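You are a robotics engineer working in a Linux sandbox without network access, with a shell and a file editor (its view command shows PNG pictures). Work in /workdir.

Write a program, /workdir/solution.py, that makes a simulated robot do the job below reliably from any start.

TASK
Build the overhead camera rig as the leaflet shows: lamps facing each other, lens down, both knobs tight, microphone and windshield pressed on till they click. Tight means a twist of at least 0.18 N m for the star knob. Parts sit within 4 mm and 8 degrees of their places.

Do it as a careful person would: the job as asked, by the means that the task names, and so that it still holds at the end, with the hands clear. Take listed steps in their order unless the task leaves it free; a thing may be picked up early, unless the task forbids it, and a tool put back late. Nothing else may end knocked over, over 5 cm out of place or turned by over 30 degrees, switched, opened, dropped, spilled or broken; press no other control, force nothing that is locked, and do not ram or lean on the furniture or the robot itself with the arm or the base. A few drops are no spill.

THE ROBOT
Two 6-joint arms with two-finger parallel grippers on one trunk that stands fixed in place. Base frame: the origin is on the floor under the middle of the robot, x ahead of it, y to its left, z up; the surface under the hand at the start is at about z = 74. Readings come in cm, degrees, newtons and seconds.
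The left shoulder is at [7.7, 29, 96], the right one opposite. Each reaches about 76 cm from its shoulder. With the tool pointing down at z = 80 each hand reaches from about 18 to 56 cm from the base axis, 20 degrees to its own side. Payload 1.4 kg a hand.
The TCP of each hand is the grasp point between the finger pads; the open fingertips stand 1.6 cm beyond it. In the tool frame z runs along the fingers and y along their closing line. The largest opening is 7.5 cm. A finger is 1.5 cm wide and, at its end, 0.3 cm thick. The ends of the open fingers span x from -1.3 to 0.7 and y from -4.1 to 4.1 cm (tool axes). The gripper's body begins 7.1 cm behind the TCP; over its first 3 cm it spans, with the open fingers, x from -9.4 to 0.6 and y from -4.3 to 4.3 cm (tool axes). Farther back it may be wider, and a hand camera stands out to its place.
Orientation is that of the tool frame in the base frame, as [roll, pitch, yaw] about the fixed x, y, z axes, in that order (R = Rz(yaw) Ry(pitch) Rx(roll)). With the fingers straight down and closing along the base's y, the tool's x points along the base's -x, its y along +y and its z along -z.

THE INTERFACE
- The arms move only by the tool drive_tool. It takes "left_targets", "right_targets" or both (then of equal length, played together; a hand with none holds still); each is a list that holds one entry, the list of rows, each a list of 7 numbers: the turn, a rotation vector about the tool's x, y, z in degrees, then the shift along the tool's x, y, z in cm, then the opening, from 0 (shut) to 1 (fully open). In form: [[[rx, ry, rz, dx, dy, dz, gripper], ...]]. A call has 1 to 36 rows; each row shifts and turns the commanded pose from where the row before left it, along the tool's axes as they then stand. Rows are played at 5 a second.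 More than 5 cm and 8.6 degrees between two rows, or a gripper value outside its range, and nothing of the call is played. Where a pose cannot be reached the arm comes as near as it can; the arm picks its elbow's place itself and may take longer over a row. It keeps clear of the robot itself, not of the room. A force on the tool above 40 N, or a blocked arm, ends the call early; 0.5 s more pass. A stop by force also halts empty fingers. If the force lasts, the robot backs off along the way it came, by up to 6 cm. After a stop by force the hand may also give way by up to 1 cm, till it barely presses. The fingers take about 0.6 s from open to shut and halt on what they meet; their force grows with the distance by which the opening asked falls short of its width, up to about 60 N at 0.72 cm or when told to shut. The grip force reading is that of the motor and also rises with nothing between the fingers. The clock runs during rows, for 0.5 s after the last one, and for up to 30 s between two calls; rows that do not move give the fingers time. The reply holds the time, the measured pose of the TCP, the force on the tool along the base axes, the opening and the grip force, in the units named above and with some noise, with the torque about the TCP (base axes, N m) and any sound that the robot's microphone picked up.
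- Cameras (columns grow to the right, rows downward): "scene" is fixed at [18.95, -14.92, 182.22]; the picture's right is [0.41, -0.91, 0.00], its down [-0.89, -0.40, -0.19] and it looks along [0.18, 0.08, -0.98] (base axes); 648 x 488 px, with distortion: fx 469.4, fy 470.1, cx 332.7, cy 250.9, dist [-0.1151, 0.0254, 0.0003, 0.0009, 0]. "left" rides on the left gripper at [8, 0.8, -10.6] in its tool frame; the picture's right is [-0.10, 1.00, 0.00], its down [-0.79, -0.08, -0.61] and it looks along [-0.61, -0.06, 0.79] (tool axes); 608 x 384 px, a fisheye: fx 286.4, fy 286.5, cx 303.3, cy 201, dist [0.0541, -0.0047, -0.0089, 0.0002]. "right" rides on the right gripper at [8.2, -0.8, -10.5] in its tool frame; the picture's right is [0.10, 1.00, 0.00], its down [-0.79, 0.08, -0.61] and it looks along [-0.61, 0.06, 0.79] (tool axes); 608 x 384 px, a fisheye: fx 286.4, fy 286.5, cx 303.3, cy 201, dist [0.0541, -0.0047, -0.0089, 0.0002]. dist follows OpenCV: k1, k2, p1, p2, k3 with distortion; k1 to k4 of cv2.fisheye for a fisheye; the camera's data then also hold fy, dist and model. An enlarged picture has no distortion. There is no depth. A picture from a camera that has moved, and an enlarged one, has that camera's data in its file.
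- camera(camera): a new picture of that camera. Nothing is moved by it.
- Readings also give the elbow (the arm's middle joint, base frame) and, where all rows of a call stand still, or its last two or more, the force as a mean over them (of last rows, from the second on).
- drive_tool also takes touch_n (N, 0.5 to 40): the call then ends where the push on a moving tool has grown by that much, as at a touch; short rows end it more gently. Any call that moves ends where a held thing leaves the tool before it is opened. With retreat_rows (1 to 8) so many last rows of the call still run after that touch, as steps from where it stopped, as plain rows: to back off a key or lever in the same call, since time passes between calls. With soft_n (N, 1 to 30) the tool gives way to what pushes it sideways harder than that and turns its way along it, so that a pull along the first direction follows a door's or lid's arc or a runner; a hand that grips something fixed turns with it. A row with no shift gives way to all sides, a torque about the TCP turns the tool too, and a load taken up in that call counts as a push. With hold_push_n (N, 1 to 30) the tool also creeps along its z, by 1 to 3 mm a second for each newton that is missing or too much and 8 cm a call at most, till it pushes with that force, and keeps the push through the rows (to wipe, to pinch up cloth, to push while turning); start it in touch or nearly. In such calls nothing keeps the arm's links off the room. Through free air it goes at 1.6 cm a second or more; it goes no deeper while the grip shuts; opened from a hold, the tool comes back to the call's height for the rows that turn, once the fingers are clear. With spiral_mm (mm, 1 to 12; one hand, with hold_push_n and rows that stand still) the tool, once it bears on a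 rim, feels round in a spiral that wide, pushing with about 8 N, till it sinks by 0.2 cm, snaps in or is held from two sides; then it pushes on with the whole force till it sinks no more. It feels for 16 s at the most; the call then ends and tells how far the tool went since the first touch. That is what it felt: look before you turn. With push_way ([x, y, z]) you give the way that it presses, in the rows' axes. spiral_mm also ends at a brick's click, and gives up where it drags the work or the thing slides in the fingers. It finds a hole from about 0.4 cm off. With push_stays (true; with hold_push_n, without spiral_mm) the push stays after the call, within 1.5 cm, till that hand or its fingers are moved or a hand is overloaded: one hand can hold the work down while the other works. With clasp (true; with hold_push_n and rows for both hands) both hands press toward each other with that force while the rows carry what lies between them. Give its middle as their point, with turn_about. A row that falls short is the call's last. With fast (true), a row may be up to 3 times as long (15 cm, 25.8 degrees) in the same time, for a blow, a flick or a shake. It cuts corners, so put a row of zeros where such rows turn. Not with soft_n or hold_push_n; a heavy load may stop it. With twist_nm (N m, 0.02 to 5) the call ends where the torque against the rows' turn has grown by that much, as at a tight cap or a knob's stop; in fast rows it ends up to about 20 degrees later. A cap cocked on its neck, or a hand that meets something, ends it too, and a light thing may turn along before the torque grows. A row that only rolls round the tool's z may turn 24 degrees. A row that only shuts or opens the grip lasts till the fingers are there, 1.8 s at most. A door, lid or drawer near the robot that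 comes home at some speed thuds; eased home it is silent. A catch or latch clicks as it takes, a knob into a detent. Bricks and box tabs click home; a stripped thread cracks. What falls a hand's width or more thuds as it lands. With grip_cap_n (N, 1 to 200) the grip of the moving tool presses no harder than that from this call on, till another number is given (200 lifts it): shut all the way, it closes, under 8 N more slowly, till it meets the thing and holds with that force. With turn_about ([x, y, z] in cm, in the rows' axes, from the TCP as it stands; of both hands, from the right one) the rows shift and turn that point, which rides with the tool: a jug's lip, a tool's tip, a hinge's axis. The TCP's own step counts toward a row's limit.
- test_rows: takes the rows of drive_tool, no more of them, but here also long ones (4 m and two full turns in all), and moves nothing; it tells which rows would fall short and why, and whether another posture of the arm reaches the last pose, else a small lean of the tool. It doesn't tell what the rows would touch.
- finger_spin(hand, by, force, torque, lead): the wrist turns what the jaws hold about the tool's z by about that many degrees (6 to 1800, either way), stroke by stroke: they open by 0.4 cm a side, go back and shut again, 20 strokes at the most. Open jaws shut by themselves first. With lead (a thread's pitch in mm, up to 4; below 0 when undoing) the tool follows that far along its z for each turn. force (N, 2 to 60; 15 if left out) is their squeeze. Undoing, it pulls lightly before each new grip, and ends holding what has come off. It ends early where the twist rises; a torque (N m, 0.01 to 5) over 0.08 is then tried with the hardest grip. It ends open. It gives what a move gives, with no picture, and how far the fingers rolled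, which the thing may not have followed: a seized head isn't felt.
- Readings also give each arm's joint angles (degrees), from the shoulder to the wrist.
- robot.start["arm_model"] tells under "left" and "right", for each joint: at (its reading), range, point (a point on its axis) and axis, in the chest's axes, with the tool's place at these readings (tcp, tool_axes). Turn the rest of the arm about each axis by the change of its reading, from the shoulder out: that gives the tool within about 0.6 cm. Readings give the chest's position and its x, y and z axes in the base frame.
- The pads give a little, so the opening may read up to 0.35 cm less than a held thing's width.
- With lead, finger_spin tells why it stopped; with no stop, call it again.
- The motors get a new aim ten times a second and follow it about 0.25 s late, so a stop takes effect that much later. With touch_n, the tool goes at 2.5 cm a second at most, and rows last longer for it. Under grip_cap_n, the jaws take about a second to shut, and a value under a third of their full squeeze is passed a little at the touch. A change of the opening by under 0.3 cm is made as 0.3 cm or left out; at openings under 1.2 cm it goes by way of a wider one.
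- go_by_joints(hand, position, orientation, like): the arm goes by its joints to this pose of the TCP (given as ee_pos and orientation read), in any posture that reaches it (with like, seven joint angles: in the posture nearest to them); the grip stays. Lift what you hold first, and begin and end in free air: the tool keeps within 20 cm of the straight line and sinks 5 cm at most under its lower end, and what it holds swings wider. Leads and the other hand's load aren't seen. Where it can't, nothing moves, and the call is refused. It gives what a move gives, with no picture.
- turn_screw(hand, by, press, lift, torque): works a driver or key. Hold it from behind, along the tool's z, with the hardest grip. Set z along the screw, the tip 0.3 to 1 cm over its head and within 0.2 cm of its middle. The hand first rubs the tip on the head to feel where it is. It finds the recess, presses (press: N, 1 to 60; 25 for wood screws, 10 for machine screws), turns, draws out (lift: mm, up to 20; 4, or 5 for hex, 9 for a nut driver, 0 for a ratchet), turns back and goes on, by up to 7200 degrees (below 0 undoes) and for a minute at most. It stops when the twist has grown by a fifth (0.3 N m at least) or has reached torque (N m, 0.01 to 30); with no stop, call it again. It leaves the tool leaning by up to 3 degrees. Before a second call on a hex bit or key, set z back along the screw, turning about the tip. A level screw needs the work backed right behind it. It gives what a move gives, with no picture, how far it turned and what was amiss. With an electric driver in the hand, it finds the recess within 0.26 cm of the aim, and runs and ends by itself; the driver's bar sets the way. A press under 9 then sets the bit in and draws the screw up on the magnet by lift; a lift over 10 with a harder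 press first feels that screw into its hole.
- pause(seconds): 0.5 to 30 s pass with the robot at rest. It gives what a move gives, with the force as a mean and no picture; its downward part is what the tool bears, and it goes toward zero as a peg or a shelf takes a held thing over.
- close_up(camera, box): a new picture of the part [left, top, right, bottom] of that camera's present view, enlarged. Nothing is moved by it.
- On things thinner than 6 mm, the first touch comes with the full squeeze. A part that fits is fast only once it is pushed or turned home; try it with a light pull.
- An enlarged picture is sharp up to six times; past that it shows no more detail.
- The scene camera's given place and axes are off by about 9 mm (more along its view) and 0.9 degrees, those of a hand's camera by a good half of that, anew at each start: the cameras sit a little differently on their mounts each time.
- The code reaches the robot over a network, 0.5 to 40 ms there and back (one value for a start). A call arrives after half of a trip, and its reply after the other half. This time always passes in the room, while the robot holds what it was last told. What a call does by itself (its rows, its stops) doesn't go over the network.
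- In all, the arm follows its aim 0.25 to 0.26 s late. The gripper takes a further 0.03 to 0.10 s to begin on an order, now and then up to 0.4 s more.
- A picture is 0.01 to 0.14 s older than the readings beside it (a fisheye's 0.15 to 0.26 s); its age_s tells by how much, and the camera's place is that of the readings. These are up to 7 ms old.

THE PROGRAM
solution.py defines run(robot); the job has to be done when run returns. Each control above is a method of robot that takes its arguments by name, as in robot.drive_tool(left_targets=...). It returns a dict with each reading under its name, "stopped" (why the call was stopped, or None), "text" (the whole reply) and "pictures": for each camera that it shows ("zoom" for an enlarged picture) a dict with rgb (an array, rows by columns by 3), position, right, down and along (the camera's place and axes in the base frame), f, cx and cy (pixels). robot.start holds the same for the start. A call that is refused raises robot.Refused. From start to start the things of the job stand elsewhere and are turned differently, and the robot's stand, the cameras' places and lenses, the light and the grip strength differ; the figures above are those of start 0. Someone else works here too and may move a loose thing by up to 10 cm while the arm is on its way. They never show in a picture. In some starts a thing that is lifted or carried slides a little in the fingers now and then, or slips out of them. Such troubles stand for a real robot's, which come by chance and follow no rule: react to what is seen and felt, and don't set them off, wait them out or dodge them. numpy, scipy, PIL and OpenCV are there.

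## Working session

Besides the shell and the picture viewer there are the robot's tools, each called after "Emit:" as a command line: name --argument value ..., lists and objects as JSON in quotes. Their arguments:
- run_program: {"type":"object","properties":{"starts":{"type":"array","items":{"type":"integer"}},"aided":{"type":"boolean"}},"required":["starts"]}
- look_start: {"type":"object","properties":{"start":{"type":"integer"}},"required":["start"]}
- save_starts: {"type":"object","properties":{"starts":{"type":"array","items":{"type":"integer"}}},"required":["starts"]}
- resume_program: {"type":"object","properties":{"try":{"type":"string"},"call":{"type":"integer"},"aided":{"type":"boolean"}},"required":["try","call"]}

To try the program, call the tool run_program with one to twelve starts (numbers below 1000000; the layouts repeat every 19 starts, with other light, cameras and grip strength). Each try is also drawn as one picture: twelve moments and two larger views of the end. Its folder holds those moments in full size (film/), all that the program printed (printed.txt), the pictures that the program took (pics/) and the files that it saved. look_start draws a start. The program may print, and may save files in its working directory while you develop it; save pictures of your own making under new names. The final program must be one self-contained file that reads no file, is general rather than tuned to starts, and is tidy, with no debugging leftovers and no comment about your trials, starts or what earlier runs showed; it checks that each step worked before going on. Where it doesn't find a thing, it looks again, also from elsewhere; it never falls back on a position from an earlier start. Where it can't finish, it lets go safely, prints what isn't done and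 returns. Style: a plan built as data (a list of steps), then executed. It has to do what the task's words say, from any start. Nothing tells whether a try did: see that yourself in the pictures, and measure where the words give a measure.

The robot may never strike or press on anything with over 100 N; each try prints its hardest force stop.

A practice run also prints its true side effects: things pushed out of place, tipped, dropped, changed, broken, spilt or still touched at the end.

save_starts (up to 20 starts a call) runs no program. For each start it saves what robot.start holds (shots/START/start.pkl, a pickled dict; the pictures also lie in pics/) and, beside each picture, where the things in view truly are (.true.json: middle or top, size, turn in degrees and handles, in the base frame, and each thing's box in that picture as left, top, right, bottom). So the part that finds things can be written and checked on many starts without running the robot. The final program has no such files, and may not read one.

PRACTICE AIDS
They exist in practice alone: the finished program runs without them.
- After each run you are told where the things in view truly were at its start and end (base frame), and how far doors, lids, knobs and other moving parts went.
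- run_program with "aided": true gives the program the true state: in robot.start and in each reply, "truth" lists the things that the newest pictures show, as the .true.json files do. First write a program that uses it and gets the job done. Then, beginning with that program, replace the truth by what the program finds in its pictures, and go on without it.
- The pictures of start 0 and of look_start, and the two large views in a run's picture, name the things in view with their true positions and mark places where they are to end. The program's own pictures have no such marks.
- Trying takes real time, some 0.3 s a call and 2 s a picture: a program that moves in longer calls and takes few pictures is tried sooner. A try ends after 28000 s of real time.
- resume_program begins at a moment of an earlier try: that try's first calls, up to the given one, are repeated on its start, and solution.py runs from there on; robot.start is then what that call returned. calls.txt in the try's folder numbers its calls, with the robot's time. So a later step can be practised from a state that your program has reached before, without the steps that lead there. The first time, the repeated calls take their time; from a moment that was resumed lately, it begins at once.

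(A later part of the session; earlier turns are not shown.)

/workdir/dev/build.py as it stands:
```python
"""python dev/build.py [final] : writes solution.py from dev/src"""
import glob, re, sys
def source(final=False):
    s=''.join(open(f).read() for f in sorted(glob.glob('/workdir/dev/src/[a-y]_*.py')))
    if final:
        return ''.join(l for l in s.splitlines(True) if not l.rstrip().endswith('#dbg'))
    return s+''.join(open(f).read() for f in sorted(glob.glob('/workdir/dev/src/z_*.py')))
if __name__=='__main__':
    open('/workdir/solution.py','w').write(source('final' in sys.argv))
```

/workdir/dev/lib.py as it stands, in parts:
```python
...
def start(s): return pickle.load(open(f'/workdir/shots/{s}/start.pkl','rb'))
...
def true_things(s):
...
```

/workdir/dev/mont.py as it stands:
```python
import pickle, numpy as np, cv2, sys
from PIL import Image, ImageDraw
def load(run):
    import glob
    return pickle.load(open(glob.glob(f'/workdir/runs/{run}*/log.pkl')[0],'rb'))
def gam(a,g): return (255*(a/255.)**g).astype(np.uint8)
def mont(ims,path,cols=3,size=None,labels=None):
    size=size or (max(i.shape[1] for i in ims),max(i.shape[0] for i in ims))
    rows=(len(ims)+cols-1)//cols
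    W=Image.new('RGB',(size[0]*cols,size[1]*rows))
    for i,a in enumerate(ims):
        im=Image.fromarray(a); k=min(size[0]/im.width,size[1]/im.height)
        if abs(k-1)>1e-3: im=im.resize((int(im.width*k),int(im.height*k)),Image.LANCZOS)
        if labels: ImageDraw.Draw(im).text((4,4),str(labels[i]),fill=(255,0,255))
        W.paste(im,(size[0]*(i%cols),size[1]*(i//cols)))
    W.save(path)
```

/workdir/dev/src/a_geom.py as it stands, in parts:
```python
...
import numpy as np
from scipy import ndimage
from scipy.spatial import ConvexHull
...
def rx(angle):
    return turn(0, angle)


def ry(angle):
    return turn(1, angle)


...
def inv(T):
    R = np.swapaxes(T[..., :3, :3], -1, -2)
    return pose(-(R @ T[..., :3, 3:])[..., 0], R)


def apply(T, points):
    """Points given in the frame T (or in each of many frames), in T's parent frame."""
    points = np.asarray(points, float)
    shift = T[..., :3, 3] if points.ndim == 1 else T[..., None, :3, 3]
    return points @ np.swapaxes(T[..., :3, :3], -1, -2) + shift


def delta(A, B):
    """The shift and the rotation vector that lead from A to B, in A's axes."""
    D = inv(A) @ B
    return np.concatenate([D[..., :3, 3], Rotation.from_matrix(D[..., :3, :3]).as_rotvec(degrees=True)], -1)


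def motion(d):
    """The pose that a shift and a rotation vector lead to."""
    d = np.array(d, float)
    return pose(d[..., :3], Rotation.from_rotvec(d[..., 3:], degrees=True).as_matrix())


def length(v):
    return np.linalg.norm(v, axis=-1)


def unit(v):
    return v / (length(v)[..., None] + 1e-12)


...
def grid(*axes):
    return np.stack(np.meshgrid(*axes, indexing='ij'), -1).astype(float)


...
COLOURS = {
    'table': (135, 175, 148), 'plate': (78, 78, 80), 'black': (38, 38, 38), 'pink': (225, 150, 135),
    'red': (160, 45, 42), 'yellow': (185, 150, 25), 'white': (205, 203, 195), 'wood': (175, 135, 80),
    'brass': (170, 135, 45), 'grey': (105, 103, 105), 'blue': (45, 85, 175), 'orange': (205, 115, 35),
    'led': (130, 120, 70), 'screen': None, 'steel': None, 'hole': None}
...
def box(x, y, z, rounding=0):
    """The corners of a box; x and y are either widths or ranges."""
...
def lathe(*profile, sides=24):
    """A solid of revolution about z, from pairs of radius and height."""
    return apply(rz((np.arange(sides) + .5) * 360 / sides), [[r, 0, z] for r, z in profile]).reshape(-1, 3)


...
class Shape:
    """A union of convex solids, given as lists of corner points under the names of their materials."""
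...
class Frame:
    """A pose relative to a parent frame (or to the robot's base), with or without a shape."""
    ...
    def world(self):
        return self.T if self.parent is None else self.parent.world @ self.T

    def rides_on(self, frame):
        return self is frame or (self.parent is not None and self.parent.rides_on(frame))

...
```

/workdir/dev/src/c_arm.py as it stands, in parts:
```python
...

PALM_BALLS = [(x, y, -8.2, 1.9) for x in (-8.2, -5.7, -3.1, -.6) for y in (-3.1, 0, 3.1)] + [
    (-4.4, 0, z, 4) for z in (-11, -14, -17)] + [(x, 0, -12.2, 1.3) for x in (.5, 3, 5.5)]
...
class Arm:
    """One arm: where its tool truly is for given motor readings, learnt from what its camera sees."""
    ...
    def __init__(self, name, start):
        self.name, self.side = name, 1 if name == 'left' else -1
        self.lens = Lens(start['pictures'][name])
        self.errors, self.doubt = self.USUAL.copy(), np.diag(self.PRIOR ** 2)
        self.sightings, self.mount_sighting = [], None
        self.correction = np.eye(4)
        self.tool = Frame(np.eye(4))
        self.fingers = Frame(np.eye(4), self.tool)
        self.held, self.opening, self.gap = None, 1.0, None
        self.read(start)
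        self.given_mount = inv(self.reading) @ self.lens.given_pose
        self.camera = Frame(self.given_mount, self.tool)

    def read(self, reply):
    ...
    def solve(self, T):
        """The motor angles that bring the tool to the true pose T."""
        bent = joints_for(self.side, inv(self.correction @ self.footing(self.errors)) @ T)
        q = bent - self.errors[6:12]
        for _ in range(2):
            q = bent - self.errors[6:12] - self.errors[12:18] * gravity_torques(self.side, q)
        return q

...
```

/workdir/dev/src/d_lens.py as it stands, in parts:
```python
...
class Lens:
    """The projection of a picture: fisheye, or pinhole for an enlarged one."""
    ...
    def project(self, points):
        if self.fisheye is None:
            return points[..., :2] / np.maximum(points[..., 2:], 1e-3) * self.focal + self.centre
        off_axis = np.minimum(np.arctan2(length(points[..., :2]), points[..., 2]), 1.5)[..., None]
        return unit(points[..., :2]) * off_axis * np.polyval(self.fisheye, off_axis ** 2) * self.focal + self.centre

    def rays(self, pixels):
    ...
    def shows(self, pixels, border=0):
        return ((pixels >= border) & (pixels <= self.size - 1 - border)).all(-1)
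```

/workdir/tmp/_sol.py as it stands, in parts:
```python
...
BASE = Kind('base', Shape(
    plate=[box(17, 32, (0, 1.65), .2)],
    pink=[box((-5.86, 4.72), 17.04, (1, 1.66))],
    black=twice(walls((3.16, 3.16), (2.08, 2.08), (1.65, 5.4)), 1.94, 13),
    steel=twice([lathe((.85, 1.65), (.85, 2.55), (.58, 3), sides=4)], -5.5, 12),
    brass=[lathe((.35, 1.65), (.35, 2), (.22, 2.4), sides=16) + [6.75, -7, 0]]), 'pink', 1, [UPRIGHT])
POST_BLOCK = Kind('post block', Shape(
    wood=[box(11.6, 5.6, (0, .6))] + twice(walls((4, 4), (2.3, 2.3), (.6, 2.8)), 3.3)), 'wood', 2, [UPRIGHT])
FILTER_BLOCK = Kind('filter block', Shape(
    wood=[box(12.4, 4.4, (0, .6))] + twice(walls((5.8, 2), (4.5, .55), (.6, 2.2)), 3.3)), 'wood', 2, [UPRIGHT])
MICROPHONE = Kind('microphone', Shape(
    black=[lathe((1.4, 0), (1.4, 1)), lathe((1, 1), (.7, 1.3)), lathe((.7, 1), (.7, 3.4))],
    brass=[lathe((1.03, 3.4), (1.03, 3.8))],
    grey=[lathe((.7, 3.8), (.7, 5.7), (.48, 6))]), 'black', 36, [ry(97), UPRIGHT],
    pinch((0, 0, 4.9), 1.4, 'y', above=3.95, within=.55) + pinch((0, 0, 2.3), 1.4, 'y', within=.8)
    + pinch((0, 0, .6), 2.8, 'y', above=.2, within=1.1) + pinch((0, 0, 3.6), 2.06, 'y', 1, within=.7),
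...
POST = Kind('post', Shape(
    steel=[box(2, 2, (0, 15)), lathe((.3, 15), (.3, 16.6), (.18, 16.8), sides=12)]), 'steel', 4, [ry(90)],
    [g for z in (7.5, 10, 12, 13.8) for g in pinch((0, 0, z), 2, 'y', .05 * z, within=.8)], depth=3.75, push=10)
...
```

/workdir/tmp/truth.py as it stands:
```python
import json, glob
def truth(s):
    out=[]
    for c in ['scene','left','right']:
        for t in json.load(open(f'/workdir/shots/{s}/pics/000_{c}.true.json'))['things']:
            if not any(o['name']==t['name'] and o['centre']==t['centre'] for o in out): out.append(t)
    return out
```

```bash
cd /workdir/dev/src
cat >> d_lens.py <<'E'


MIX = np.array([[1 / 3, 1 / 3, 1 / 3], [1.5, -1.5, 0], [-.5, -.5, 1]], np.float32)
TINTS = np.array([colour or [np.nan] * 3 for colour in COLOURS.values()]) @ MIX.T


def sample(image, pixels):
    """The image's values at an array of pixel positions."""
    flat = np.asarray(pixels, np.float32).reshape(-1, 2)
    padded = np.resize(flat, (len(flat) // 512 + 1, 512, 2))
    values = cv2.remap(image, padded, None, cv2.INTER_LINEAR, borderMode=cv2.BORDER_REPLICATE)
    return values.reshape(-1, *image.shape[2:])[:len(flat)].reshape(pixels.shape[:-1] + image.shape[2:])


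def cast(frames, origin, rays):
    """Distance, normal, material and index of the shaped frame that each ray meets first."""
    distance, normal = np.full(len(rays), np.inf), np.zeros((len(rays), 3))
    material, index = np.zeros(len(rays), int), np.full(len(rays), -1)
    for i, frame in enumerate(frames):
        T = frame.world
        centre = apply(T, frame.shape.middle) - origin
        near = np.flatnonzero(centre @ centre - np.maximum(rays @ centre, 0) ** 2 < frame.shape.radius ** 2)
        if len(near):
            t, n, m = frame.shape.cast(apply(inv(T), origin), rays[near] @ T[:3, :3])
            first = t < distance[near]
            near = near[first]
            distance[near], normal[near], material[near], index[near] = t[first], n[first] @ T[:3, :3].T, m[first], i
    return distance, normal, material, index


@dataclass
class Edges:
    """Points on the visible edges of one thing in one view."""
    view: 'View'
    thing: Frame
    points: np.ndarray      # in the thing's frame
    pixels: np.ndarray
    normals: np.ndarray
    contrast: np.ndarray    # the expected step in colour along each normal; zero where unknown
    scale: float            # pixels per cm

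    def match(self, reach):
        """Finds each point's edge in the picture within `reach` cm, favouring a shift that all agree on."""
        R = int(np.clip(reach * self.scale, 3, 70))
        steps, along = np.arange(-R, R + 1), self.normals[:, ::-1] * [1, -1]
        lines = self.pixels[:, None] + np.arange(-R - 1, R + 2)[:, None] * self.normals[:, None]
        profile = sum(sample(self.view.features, lines + a * along[:, None]) for a in (-2, 0, 2)) / 3
        slope = (profile[:, 2:] - profile[:, :-2]) / (profile[:, 1:-1, :1] + 20)
        expected = length(self.contrast)[:, None]
        response = np.where(expected > 0, (slope * unit(self.contrast)[:, None]).sum(2), length(slope))
        strength = np.clip((response - .02) / (.06 + .1 * expected), 0, 1) * np.where(expected > 0, 1, .6)
        rows, centre, width = np.arange(len(lines)), 0, R
        if R > 6:
            width = max(R // 3, 3)
            shifts = grid(*[np.linspace(-.75 * R, .75 * R, 19)] * 2).reshape(-1, 2)
            offsets = np.clip(np.round(shifts @ self.normals.T), -R, R).astype(int)
            blurred = ndimage.uniform_filter1d(ndimage.maximum_filter1d(strength, width), width)
            votes = blurred[rows, offsets + R].mean(1) * (1 - .15 * (length(shifts) / R) ** 2)
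            centre = offsets[votes.argmax(), :, None]
        peak = response == ndimage.maximum_filter1d(response, 3)
        peak[:, [0, -1]] = False
        merit = peak * (strength + .3 * response) * np.exp(-((steps - centre) / width) ** 2)
        j = merit.argmax(1).clip(1, 2 * R - 1)
        before, top, after = response[rows, j - 1], response[rows, j], response[rows, j + 1]
        offset = steps[j] + np.clip(.5 * (before - after) / np.minimum(before - 2 * top + after, -1e-6), -.5, .5)
        self.found = self.pixels + offset[:, None] * self.normals
        self.weight = strength[rows, j] * peak[rows, j]
        self.noise, self.width = .45 + .012 * self.scale, width

    def misses(self):
        return ((self.found - self.view.pixels(apply(self.thing.world, self.points))) * self.normals).sum(1)

    def jacobian(self, frames):
        points = apply(self.thing.world, self.points)
        moved = self.view.pixels(points + 1e-3 * np.eye(3)[:, None]) - self.view.pixels(points)
        gradient = (moved * self.normals).sum(2).T * 1e3
        J = np.zeros((len(points), len(frames), 6))
        for i, frame in enumerate(frames):
            sign = self.thing.rides_on(frame) - self.view.camera.rides_on(frame)
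            if sign:
                T = frame.world
                local = gradient @ T[:3, :3]
                J[:, i] = sign * np.c_[local, np.radians(np.cross(apply(inv(T), points), local))]
        return J.reshape(len(points), -1)


class View:
    """One picture, with the frame of the camera that took it."""

    def __init__(self, picture, arm):
        self.lens, self.rgb = Lens(picture), picture['rgb'].astype(np.float32)
        self.features = cv2.GaussianBlur(self.rgb, (0, 0), .8) @ MIX.T
        self.arm, self.q, self.camera, self.hand = arm, arm.q, arm.camera, [arm.fingers, arm.palm]

    def freeze(self):
        """Leaves the view where it was taken, so that it stays true when the arm moves on."""
        camera = Frame(self.camera.world)
        self.hand = [Frame(inv(camera.T) @ part.world, camera, part.shape) for part in self.hand]
        self.camera = camera
        return self

    def pixels(self, points):
        return self.lens.project(apply(inv(self.camera.world), points))

    def edges(self, thing, others, spacing=5):
        shape, T, eye = thing.shape, thing.world, self.camera.world[:3, 3]
        scale = self.lens.focal[0] / length(apply(T, shape.middle) - eye)
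        facing = ((apply(inv(T), eye) - shape.corners[shape.edges[:, 0]])[:, None] * shape.normals).sum(2) > 0
        ends = apply(T, shape.corners)[shape.edges[(facing[:, 0] != facing[:, 1]) | (shape.crease & facing.all(1))]]
        spans = length(unit(ends[:, 0] - eye) - unit(ends[:, 1] - eye)) * self.lens.focal[0]
        counts = (spans / max(spacing, scale / 6) + np.arange(len(ends)) * .618 % 1).astype(int)
        edge = np.repeat(np.arange(len(ends)), counts)
        share = (np.arange(len(edge)) - (np.cumsum(counts) - counts)[edge] + .5) / counts[edge]
        tangents = (ends[:, 1] - ends[:, 0])[edge]
        points = ends[edge, 0] + tangents * share[:, None]
        inside = self.lens.shows(self.pixels(points), 4)
        points, tangents = points[inside], unit(tangents[inside])
        across = unit(np.cross(points - eye, tangents))
        frames = list(dict.fromkeys([thing, *others, *self.hand]))
        (d1, n1, m1, _), (d2, n2, m2, _) = [cast(frames, eye, unit(points + a * across - eye)) for a in (.004, -.004)]
        seen = (np.maximum(d1, d2) > length(points - eye) - .05) & (
            (m1 != m2) | ((n1 * n2).sum(1) < .85) | (np.abs(np.minimum(d1, 1e3) - np.minimum(d2, 1e3)) > .25))
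        if seen.sum() < 4:
            return None
        points, tangents, across, a, b = points[seen], tangents[seen], across[seen], TINTS[m1[seen]], TINTS[m2[seen]]
        pixels = self.pixels(points)
        normals = unit(self.pixels(points + .01 * tangents) - pixels)[:, ::-1] * [1, -1]
        normals *= np.sign(((self.pixels(points + .01 * across) - pixels) * normals).sum(1))[:, None]
        contrast = np.nan_to_num((a - b) / ((a + b)[:, :1] / 2 + 20))
        contrast[length(contrast) < .3] = 0
        return Edges(self, thing, apply(inv(T), points), pixels, normals, contrast, scale)


def spread(frame, shift, turning, axes=np.eye(4)):
    """A covariance of a frame's pose in its own axes, from standard deviations along the given axes."""
    R = np.kron(np.eye(2), frame.world[:3, :3].T @ axes[:3, :3])
    return R @ np.diag(np.r_[np.broadcast_to(shift, 3), np.broadcast_to(turning, 3)] ** 2.0) @ R.T


def on_table(frame, shift=1.0, yaw=12.0):
    return spread(frame, (shift, shift, .02), (.2, .2, yaw))


@dataclass
class Fit:
    support: dict       # per thing: the share of its edges that the pictures bear out
    information: dict   # per frame: what the pictures alone tell about it


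def fit(views, things, others, priors, reaches=(.5, .2, .08, .05)):
    """Moves the frames in `priors` (frame: covariance) till the things' edges lie on those in the pictures."""
    frames = list(priors)
    starts = [frame.T for frame in frames]
    prior = linalg.block_diag(*[np.linalg.inv(priors[frame]) for frame in frames])
    for reach in reaches:
        found = [e for view in views for thing in things if (e := view.edges(thing, [*things, *others]))]
        for edges in found:
            edges.match(reach)
        for relax in (.5, .3, .2, .12):
            H, b = np.zeros_like(prior), np.zeros(len(prior))
            for edges in found:
                misses, J = edges.misses(), edges.jacobian(frames)
                tolerance = max(relax * edges.width, 1.5 * edges.noise)
                if relax == .5:
                    tolerance += np.median(np.abs(misses))
                weight = edges.weight / (1 + (misses / tolerance) ** 2) ** 2 / edges.noise ** 2
                weight *= min(1, 50 / len(misses))
                H, b = H + J.T @ (J * weight[:, None]), b + J.T @ (misses * weight)
            drift = np.concatenate([delta(start, frame.T) for start, frame in zip(starts, frames)])
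            for frame, step in zip(frames, np.linalg.solve(H + prior, b - prior @ drift).reshape(-1, 6)):
                frame.T = frame.T @ motion(step)
    support = {}
    for thing in things:
        mine = [e for e in found if e.thing is thing]
        hits = sum((np.minimum(3 * e.weight, 1) * (np.abs(e.misses()) < 2.2 * e.noise)).sum() for e in mine)
        support[thing] = hits / (sum(len(e.points) for e in mine) + 5)
    return Fit(support, {frame: H[6 * i:6 * i + 6, 6 * i:6 * i + 6] for i, frame in enumerate(frames)})
E
python - <<'E'
s=open('a_geom.py').read()
s=s.replace("from scipy import ndimage","from scipy import linalg, ndimage")
open('a_geom.py','w').write(s)
s=open('c_arm.py').read()
s=s.replace("        self.fingers = Frame(np.eye(4), self.tool)\n","        self.fingers, self.palm = Frame(np.eye(4), self.tool), Frame(np.eye(4), self.tool, PALM)\n")
s=s.replace("PALM_BALLS = [","PALM = Shape(black=[box((-9.4, 1.1), 9, (-8.6, -6.2)), lathe((3, -19), (3, -8), sides=12) - [4.4, 0, 0]])\nPALM_BALLS = [")
open('c_arm.py','w').write(s)
E
cat > z_debug.py <<'E'


def draw(view, things, others=(), g=.7, k=1):
    im = (255 * (view.rgb / 255.) ** g).astype(np.uint8)
    im = cv2.resize(im, None, fx=k, fy=k, interpolation=cv2.INTER_CUBIC)
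    for thing in things:
        e = view.edges(thing, [*things, *others], 4 / k)
        if not e: continue
        e.match(.05)
        for p, o, w in zip(e.pixels, e.misses(), e.weight):
            cv2.circle(im, tuple(((p + .5) * k * 16 - 8).astype(int)), 14, (0, 60, 255) if abs(o) < 2.2 * e.noise and w > .2 else (255, 0, 0), -1, cv2.LINE_AA, 4)
    return im
E
cd /workdir; cat > tmp/t3.py <<'E'
exec(open('/workdir/dev/lib.py').read())
# camera poses for the start pictures, by truth
out={}; ims=[]
for s in map(int,sys.argv[2:]):
    st=start(s); th=true_things(s)
    for n in('left','right'):
        a=Arm(n,st); a.errors[:]=0; a.read(st); v=View(st['pictures'][n],a).freeze(); T0=v.camera.T; best=(0,None)
        im=v.rgb; m=((im[...,0]>1.25*im[...,1])&(im[...,2]>.8*im[...,1])&(im[...,0]>110)).astype(np.uint8)
        use=[t for t in th if t.kind is not POST]
        t0=time.time()
        for ax,ay in grid([-4,0,4],[-4,0,4]).reshape(-1,2):
            v.camera.T=T0@rx(ax)@ry(ay)
            f=fit([v],use,th,{v.camera:spread(v.camera,1.5,3)},(2.5,1.2,.5))
            sc=sum(f.support.values())
            if sc>best[0]: best=(sc,v.camera.T)
        v.camera.T=best[1]; f=fit([v],use,th,{v.camera:spread(v.camera,1.5,3)},(.5,.3,.1))
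        print(s,n,round(time.time()-t0,1),delta(T0,v.camera.T),round(sum(f.support.values()),1),flush=True)
        out[s,n]=(v.camera.T,sum(f.support.values())); ims.append(draw(v,th))
pickle.dump((out,ims),open(f'tmp/cams{sys.argv[1]}.pkl','wb'))
E
export OMP_NUM_THREADS=1; python tmp/t3.py a 0 1 2 3 4 5 6 7 8 9 > tmp/o1.txt & python tmp/t3.py b 10 11 12 13 14 15 16 17 18 > tmp/o2.txt; wait; cat tmp/o1.txt tmp/o2.txt
python - <<'E'
exec(open('/workdir/dev/lib.py').read())
o,ims=pickle.load(open('tmp/camsb.pkl','rb')); mont(ims[:4]+ims[12:14]+ims[16:18],'tmp/a.png',cols=2)
E
```

```text
0 left 1.1 [-0.69  0.79  0.7   0.89  4.2  -0.33] 7.1
0 right 1.2 [-0.46  1.9  -0.43  3.55  0.95 -0.71] 8.4
1 left 0.8 [-0.69 -0.94 -0.59 -1.86  2.06 -2.24] 4.6
1 right 1.1 [ 0.33 -0.68  0.11 -1.58  0.72  2.44] 7.6
2 left 1.1 [ 0.07 -0.19  0.91 -1.06 -0.21  2.18] 8.4
2 right 1.1 [ 0.15 -0.14 -0.71 -0.3   0.75  1.41] 8.3
3 left 1.1 [-4.06 -0.94 -0.98 -0.76  6.82  0.32] 2.7
3 right 0.9 [ 0.79 -0.24  0.09 -2.24 -2.5   1.79] 4.5
4 left 1.2 [ 2.06  1.49 -0.02  2.45 -0.34  1.53] 5.4
4 right 1.1 [ 1.59  0.01 -0.35  0.25 -1.16  1.57] 4.9
5 left 1.0 [-0.33  0.35 -1.88  0.88  1.57 -1.93] 7.7
5 right 0.9 [-0.65 -0.06 -0.93 -1.43  1.28  1.09] 6.4
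6 left 1.1 [-0.09 -0.08 -0.29 -0.77  1.89  1.84] 9.4
6 right 1.1 [-0.62  0.85  0.97  2.03 -0.22  1.01] 7.3
7 left 1.1 [-0.29 -0.36 -0.63 -2.23  1.29 -1.81] 7.3
7 right 1.3 [ 1.21 -0.52  0.02 -2.13 -0.03 -0.15] 8.0
8 left 1.1 [ 0.77  0.07  0.39  0.25 -1.21  0.27] 7.5
8 right 1.1 [-0.08  0.92 -0.82  3.48 -3.12 -0.21] 7.7
9 left 1.1 [-0.16 -0.02  1.    0.31  0.95  0.17] 7.0
9 right 0.9 [ 0.08  1.91  0.37  5.22  3.41 -2.01] 4.4
10 left 1.2 [-0.31  0.44  0.5   2.36  2.96 -3.08] 9.1
10 right 1.0 [-0.46  0.96 -0.39  2.35 -0.31  1.14] 8.0
11 left 0.9 [-1.84  1.73 -0.28  1.69  0.34 -0.76] 3.4
11 right 1.0 [-2.25 -1.54  0.17 -1.48  4.93 -1.12] 4.5
12 left 1.0 [-0.74 -0.85  0.83 -4.81 -1.53  1.93] 8.3
12 right 1.1 [-0.3  -1.06 -0.7  -2.79  2.95 -2.12] 7.6
13 left 1.1 [-0.33  0.16  0.3  -1.24  0.73  0.44] 8.4
13 right 1.1 [ 0.38  0.14 -0.51 -0.25  2.25  0.17] 6.8
14 left 1.2 [ 0.63  0.24  0.98 -0.53 -1.33  0.67] 6.4
14 right 1.0 [ 0.05 -0.25  0.04 -0.79  0.62 -0.16] 6.8
15 left 1.0 [ 0.44 -0.16 -0.67 -0.58 -1.27 -0.48] 7.3
15 right 1.0 [ 0.68  0.38  0.3  -0.69 -0.18  0.67] 4.7
16 left 0.8 [-0.38 -1.08 -1.14 -1.22 -0.58  1.02] 5.1
16 right 1.0 [ 0.09 -0.96  0.36 -1.15 -2.41 -1.2 ] 6.2
17 left 0.9 [ 0.48  0.49  0.6   0.78 -4.33  0.21] 6.1
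17 right 1.2 [ 0.36  0.83  0.68  1.4  -0.99  0.92] 6.8
18 left 1.1 [-0.34 -1.01 -1.95  0.97  1.09  2.34] 4.7
18 right 1.0 [-1.29  1.25 -0.03  1.5   4.35 -0.04] 4.4
```

View /workdir/tmp/a.png

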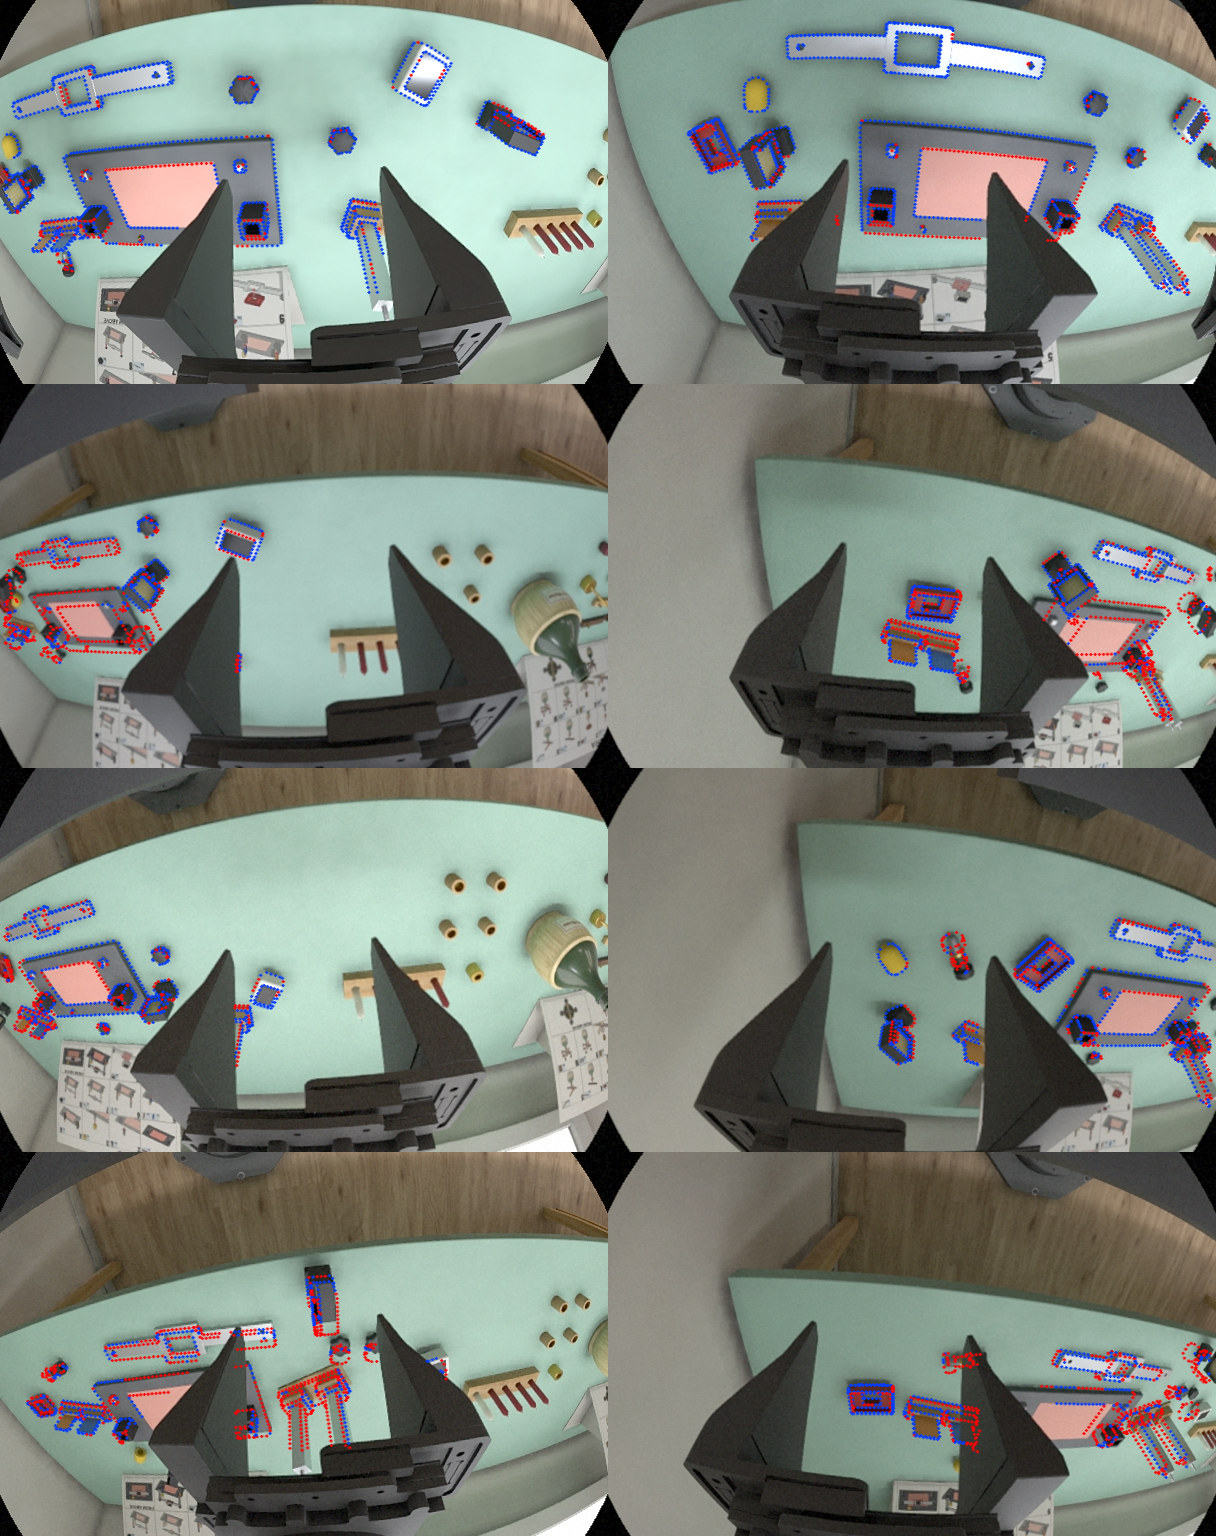

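```bash
cd /workdir; cat > tmp/t4.py <<'E'
exec(open('/workdir/dev/lib.py').read())
C={**pickle.load(open('tmp/camsa.pkl','rb'))[0],**pickle.load(open('tmp/camsb.pkl','rb'))[0]}
ims=[]
for s,n in[(10,'right'),(18,'left'),(11,'right'),(18,'right')]:
    st=start(s); th=true_things(s); a=Arm(n,st); v=View(st['pictures'][n],a).freeze(); v.camera.T=C[s,n][0]; T0=v.camera.T
    use=[t for t in th if t.kind is not POST]; P0={t:t.T for t in use}
    f=fit([v],use,th,{v.camera:spread(v.camera,1.5,3),**{t:on_table(t,.4,3) for t in use}},(2,1.2,.8,.5,.3,.1))
    print(s,n,delta(T0,v.camera.T),[(t.kind.name,(t.T[:2,3]-P0[t][:2,3]).round(1),round(f.support[t],2)) for t in use])
    ims.append(draw(v,th,k=1.6))
mont(ims,'tmp/a.png',cols=2)
E
python tmp/t4.py
```

```text
10 right [ 0.36 -0.26 -0.46 -0.56 -0.41 -0.14] [('lamp', array([-0.1,  0.1]), np.float64(0.46)), ('orange filter', array([ 0.1, -0.2]), np.float64(0.42)), ('lamp', array([-0.1, -0.1]), np.float64(0.75)), ('blue filter', array([0., 0.]), 0.0), ('cross bar', array([-0.1,  0.2]), np.float64(0.95)), ('cradle', array([-0. , -0.4]), np.float64(0.72)), ('camera', array([-0.1,  0. ]), np.float64(0.51)), ('star knob', array([-0.1,  0.2]), np.float64(0.72)), ('star knob', array([0. , 0.2]), np.float64(0.58)), ('microphone', array([0., 0.]), 0.0), ('windshield', array([-0.1, -0.2]), np.float64(0.8)), ('base', array([0.1, 0. ]), np.float64(0.69)), ('post block', array([0.1, 0.3]), np.float64(0.67)), ('filter block', array([ 0.3, -0.1]), np.float64(0.57))]
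18 left [ 0.54  1.89  0.33  1.26 -0.71  0.82] [('lamp', array([-0.3,  0. ]), np.float64(0.67)), ('orange filter', array([ 0.2, -0.1]), np.float64(0.75)), ('lamp', array([0., 0.]), 0.0), ('blue filter', array([-0.,  0.]), np.float64(0.77)), ('cross bar', array([-0.2, -0.1]), np.float64(0.94)), ('cradle', array([ 0.1, -0.4]), np.float64(0.62)), ('camera', array([1.4, 0.5]), np.float64(0.32)), ('star knob', array([-0.5,  0.1]), np.float64(0.56)), ('star knob', array([-0.4,  0. ]), np.float64(0.63)), ('microphone', array([-0.3,  0.2]), np.float64(0.31)), ('windshield', array([0., 0.]), 0.0), ('post block', array([-0.4,  0.1]), np.float64(0.84)), ('filter block', array([ 0.2, -0.3]), np.float64(0.67)), ('base', array([ 0.1, -0.1]), np.float64(0.63))]
11 right [ 0.54  1.25 -1.39  2.03 -0.94  0.39] [('lamp', array([-0.6, -0.2]), np.float64(0.2)), ('orange filter', array([-0.1, -0.4]), np.float64(0.82)), ('lamp', array([0. , 0.6]), np.float64(0.76)), ('blue filter', array([ 0.1, -0.2]), np.float64(0.81)), ('cross bar', array([-0.1,  0.8]), np.float64(0.62)), ('cradle', array([-0.2, -0.2]), np.float64(0.7)), ('camera', array([0., 0.]), 0.0), ('star knob', array([0., 0.]), np.float64(0.0)), ('star knob', array([-0.1,  0.1]), np.float64(0.0)), ('microphone', array([0.3, 0.1]), np.float64(0.36)), ('windshield', array([0., 0.]), 0.0), ('filter block', array([ 0.2, -0.2]), np.float64(0.58)), ('base', array([ 0.8, -0.8]), np.float64(0.49)), ('post block', array([-0.4,  0.3]), np.float64(0.37))]
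18 right [ 0.43  0.18 -0.93  0.42 -1.03  0.33] [('lamp', array([ 0. , -0.2]), np.float64(0.17)), ('orange filter', array([ 0.2, -0.4]), np.float64(0.81)), ('lamp', array([0., 0.]), 0.0), ('blue filter', array([ 0.1, -0.1]), np.float64(0.47)), ('cross bar', array([-0.1,  0.5]), np.float64(0.67)), ('cradle', array([-0. , -0.6]), np.float64(0.81)), ('camera', array([ 0.1, -0. ]), np.float64(0.09)), ('star knob', array([ 0.2, -0.7]), np.float64(0.44)), ('star knob', array([-0.1,  0.1]), np.float64(0.14)), ('microphone', array([-0.7, -0.4]), np.float64(0.26)), ('windshield', array([0., 0.]), 0.0), ('post block', array([-0.2,  0. ]), np.float64(0.24)), ('filter block', array([ 0.2, -0.1]), np.float64(0.49)), ('base', array([0.3, 1.9]), np.float64(0.74))]
```

View /workdir/tmp/a.png

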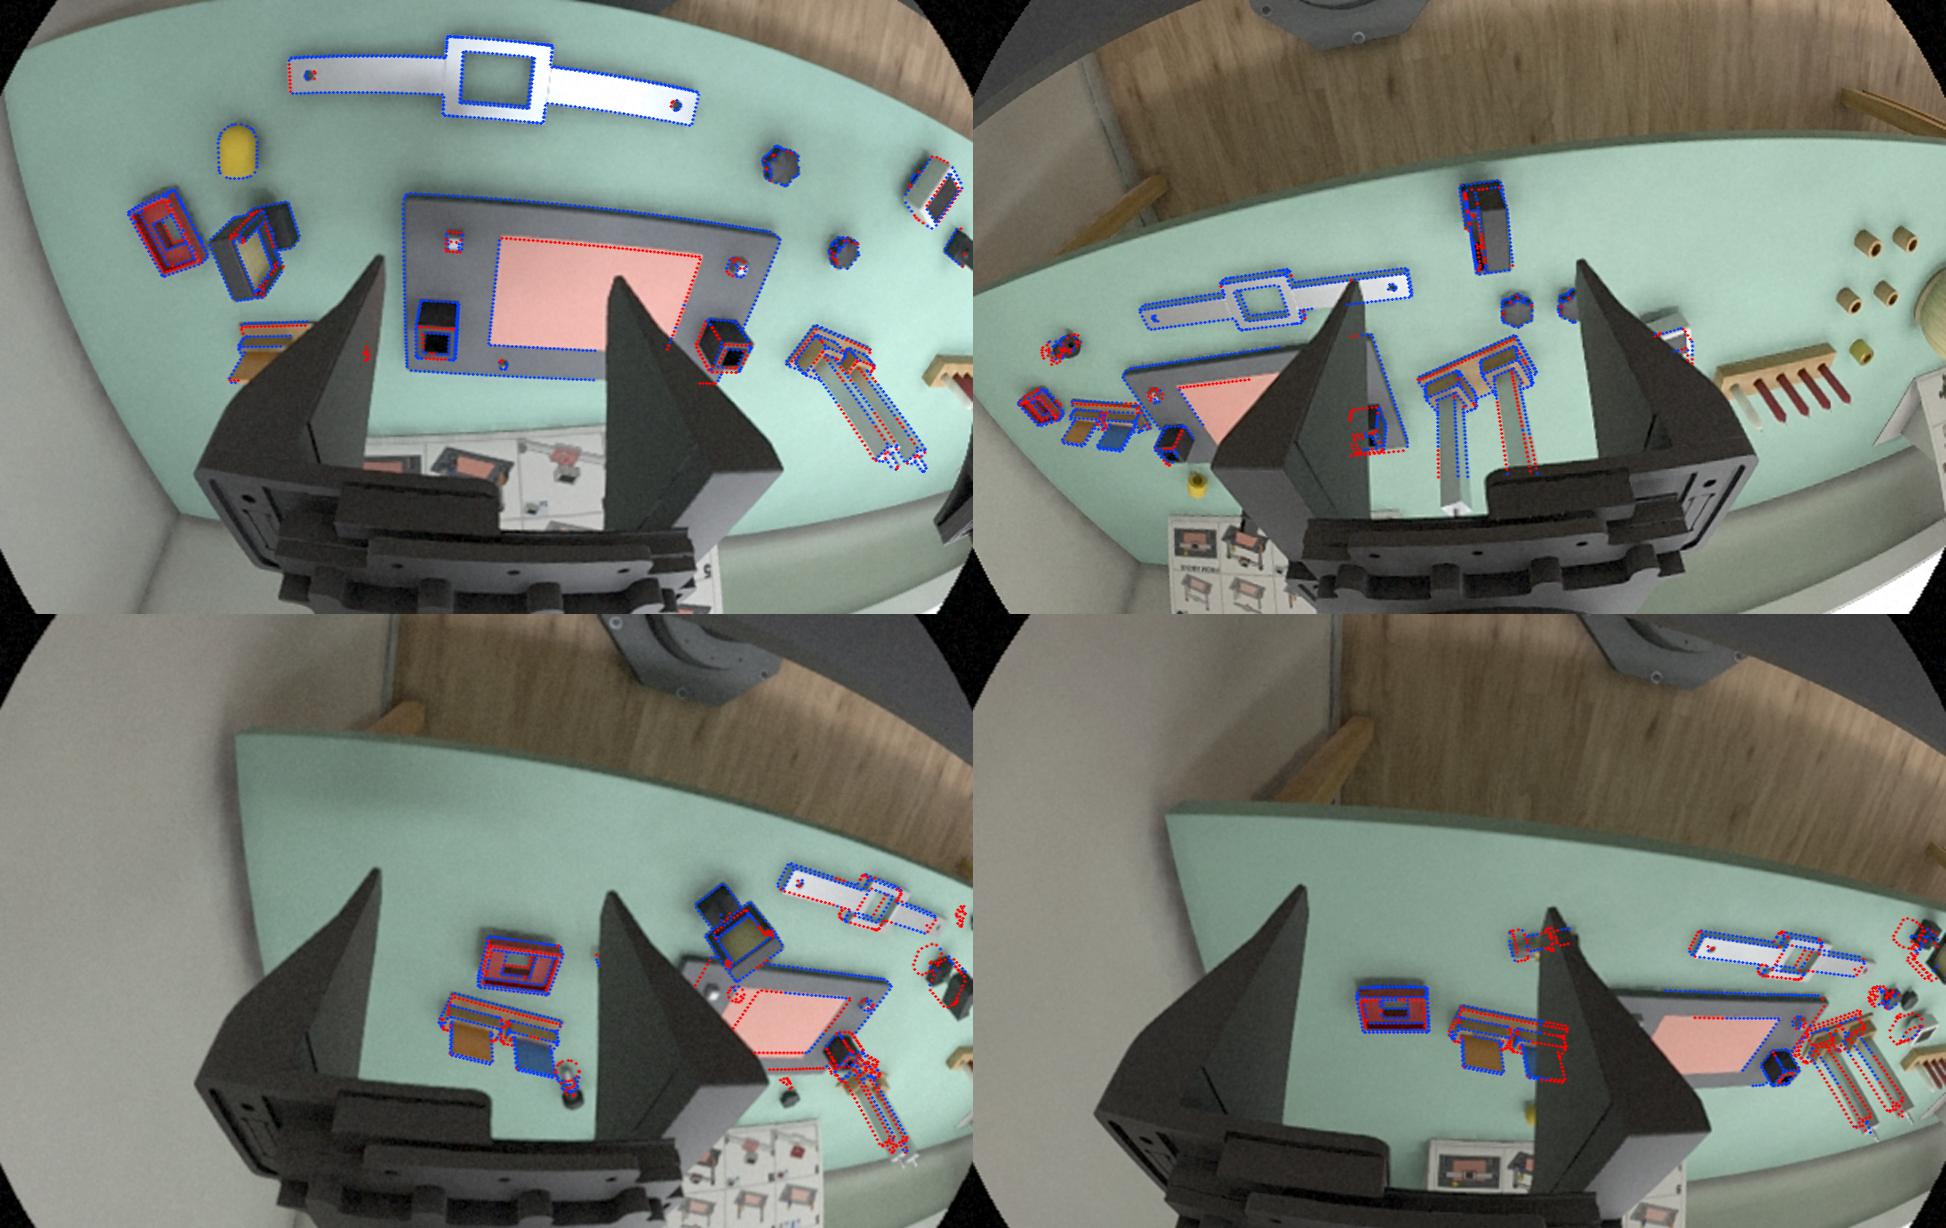

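```bash
cd /workdir; cat > tmp/t4.py <<'E'
exec(open('/workdir/dev/lib.py').read())
C={**pickle.load(open('tmp/camsa.pkl','rb'))[0],**pickle.load(open('tmp/camsb.pkl','rb'))[0]}
ims=[]
for s,n in[(10,'right'),(10,'left'),(6,'left'),(2,'left'),(0,'right'),(13,'left'),(7,'right'),(8,'right')]:
    st=start(s); th=true_things(s); a=Arm(n,st); v=View(st['pictures'][n],a); M0=a.camera.T
    f=fit([v],[a.fingers],[],{a.camera:spread(a.camera,.6,1)},(.8,.4,.2,.1,.05)); print(s,n,'mount',delta(M0,a.camera.T),f.support[a.fingers].round(2),v.lens.focal,v.lens.centre,v.lens.fisheye)
    v.freeze(); v.camera.T=C[s,n][0]; f0=v.lens.focal.copy()
    use=[t for t in th if t.kind not in(POST,MICROPHONE,POST_BLOCK,FILTER_BLOCK)]; r=[]
    for k in(.98,.99,1,1.01,1.02):
        v.lens.focal=f0*k; v.camera.T=C[s,n][0]
        f=fit([v],use,th,{v.camera:spread(v.camera,3,5)},(1.2,.8,.5,.5,.3,.3,.3,.3,.1)); r.append((sum(f.support.values()),v.camera.T,k))
    print('   ',[round(float(x[0]),2) for x in r]); _,v.camera.T,k=r[2]; v.lens.focal=f0*k
    rig=[t for t in th if t.kind is BASE][0]; uv=v.pixels(apply(rig.world,rig.shape.bounds)); lo=np.maximum(uv.min(0)-20,0).astype(int)*3; hi=(uv.max(0)+20).astype(int)*3
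    ims.append(draw(v,th,k=3)[lo[1]:hi[1],lo[0]:hi[0]])
mont(ims[:6],'tmp/a.png',cols=2,size=(800,480))
E
python tmp/t4.py
```

```text
10 right mount [ 0.    0.11 -0.09  0.02 -1.31  0.45] 0.68 [286.4 286.5] [303.3 201. ] [ 0.   -0.01 -0.    0.05  1.  ]
    [5.71, 6.24, 6.96, 6.99, 6.65]
10 left mount [-0.08 -0.37  0.39 -0.58 -0.04 -0.09] 0.71 [286.4 286.5] [303.3 201. ] [ 0.   -0.01 -0.    0.05  1.  ]
    [7.08, 7.37, 7.39, 7.28, 7.28]
6 left mount [ 0.3  -0.2   0.02 -0.21 -0.55  1.56] 0.76 [286.4 286.5] [303.3 201. ] [ 0.   -0.01 -0.    0.05  1.  ]
    [7.55, 7.74, 7.89, 7.97, 7.92]
2 left mount [-0.29 -0.17  0.57 -1.18  0.05 -0.13] 0.72 [286.4 286.5] [303.3 201. ] [ 0.   -0.01 -0.    0.05  1.  ]
    [6.24, 6.35, 6.77, 6.68, 6.6]
0 right mount [ 0.49  0.27  0.11 -1.69 -0.1   0.72] 0.62 [286.4 286.5] [303.3 201. ] [ 0.   -0.01 -0.    0.05  1.  ]
    [7.09, 7.41, 7.37, 7.39, 7.05]
13 left mount [-0.07  0.05  0.46 -1.29  0.27  0.05] 0.7 [286.4 286.5] [303.3 201. ] [ 0.   -0.01 -0.    0.05  1.  ]
    [6.67, 7.05, 6.74, 6.28, 6.17]
7 right mount [ 0.45  0.19  0.21 -0.55  0.56  0.49] 0.27 [286.4 286.5] [303.3 201. ] [ 0.   -0.01 -0.    0.05  1.  ]
    [6.22, 6.31, 6.67, 6.61, 6.12]
8 right mount [ 0.21 -0.42 -0.44  0.03 -1.02  0.6 ] 0.6 [286.4 286.5] [303.3 201. ] [ 0.   -0.01 -0.    0.05  1.  ]
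    [6.12, 6.26, 6.32, 6.22, 5.64]
```

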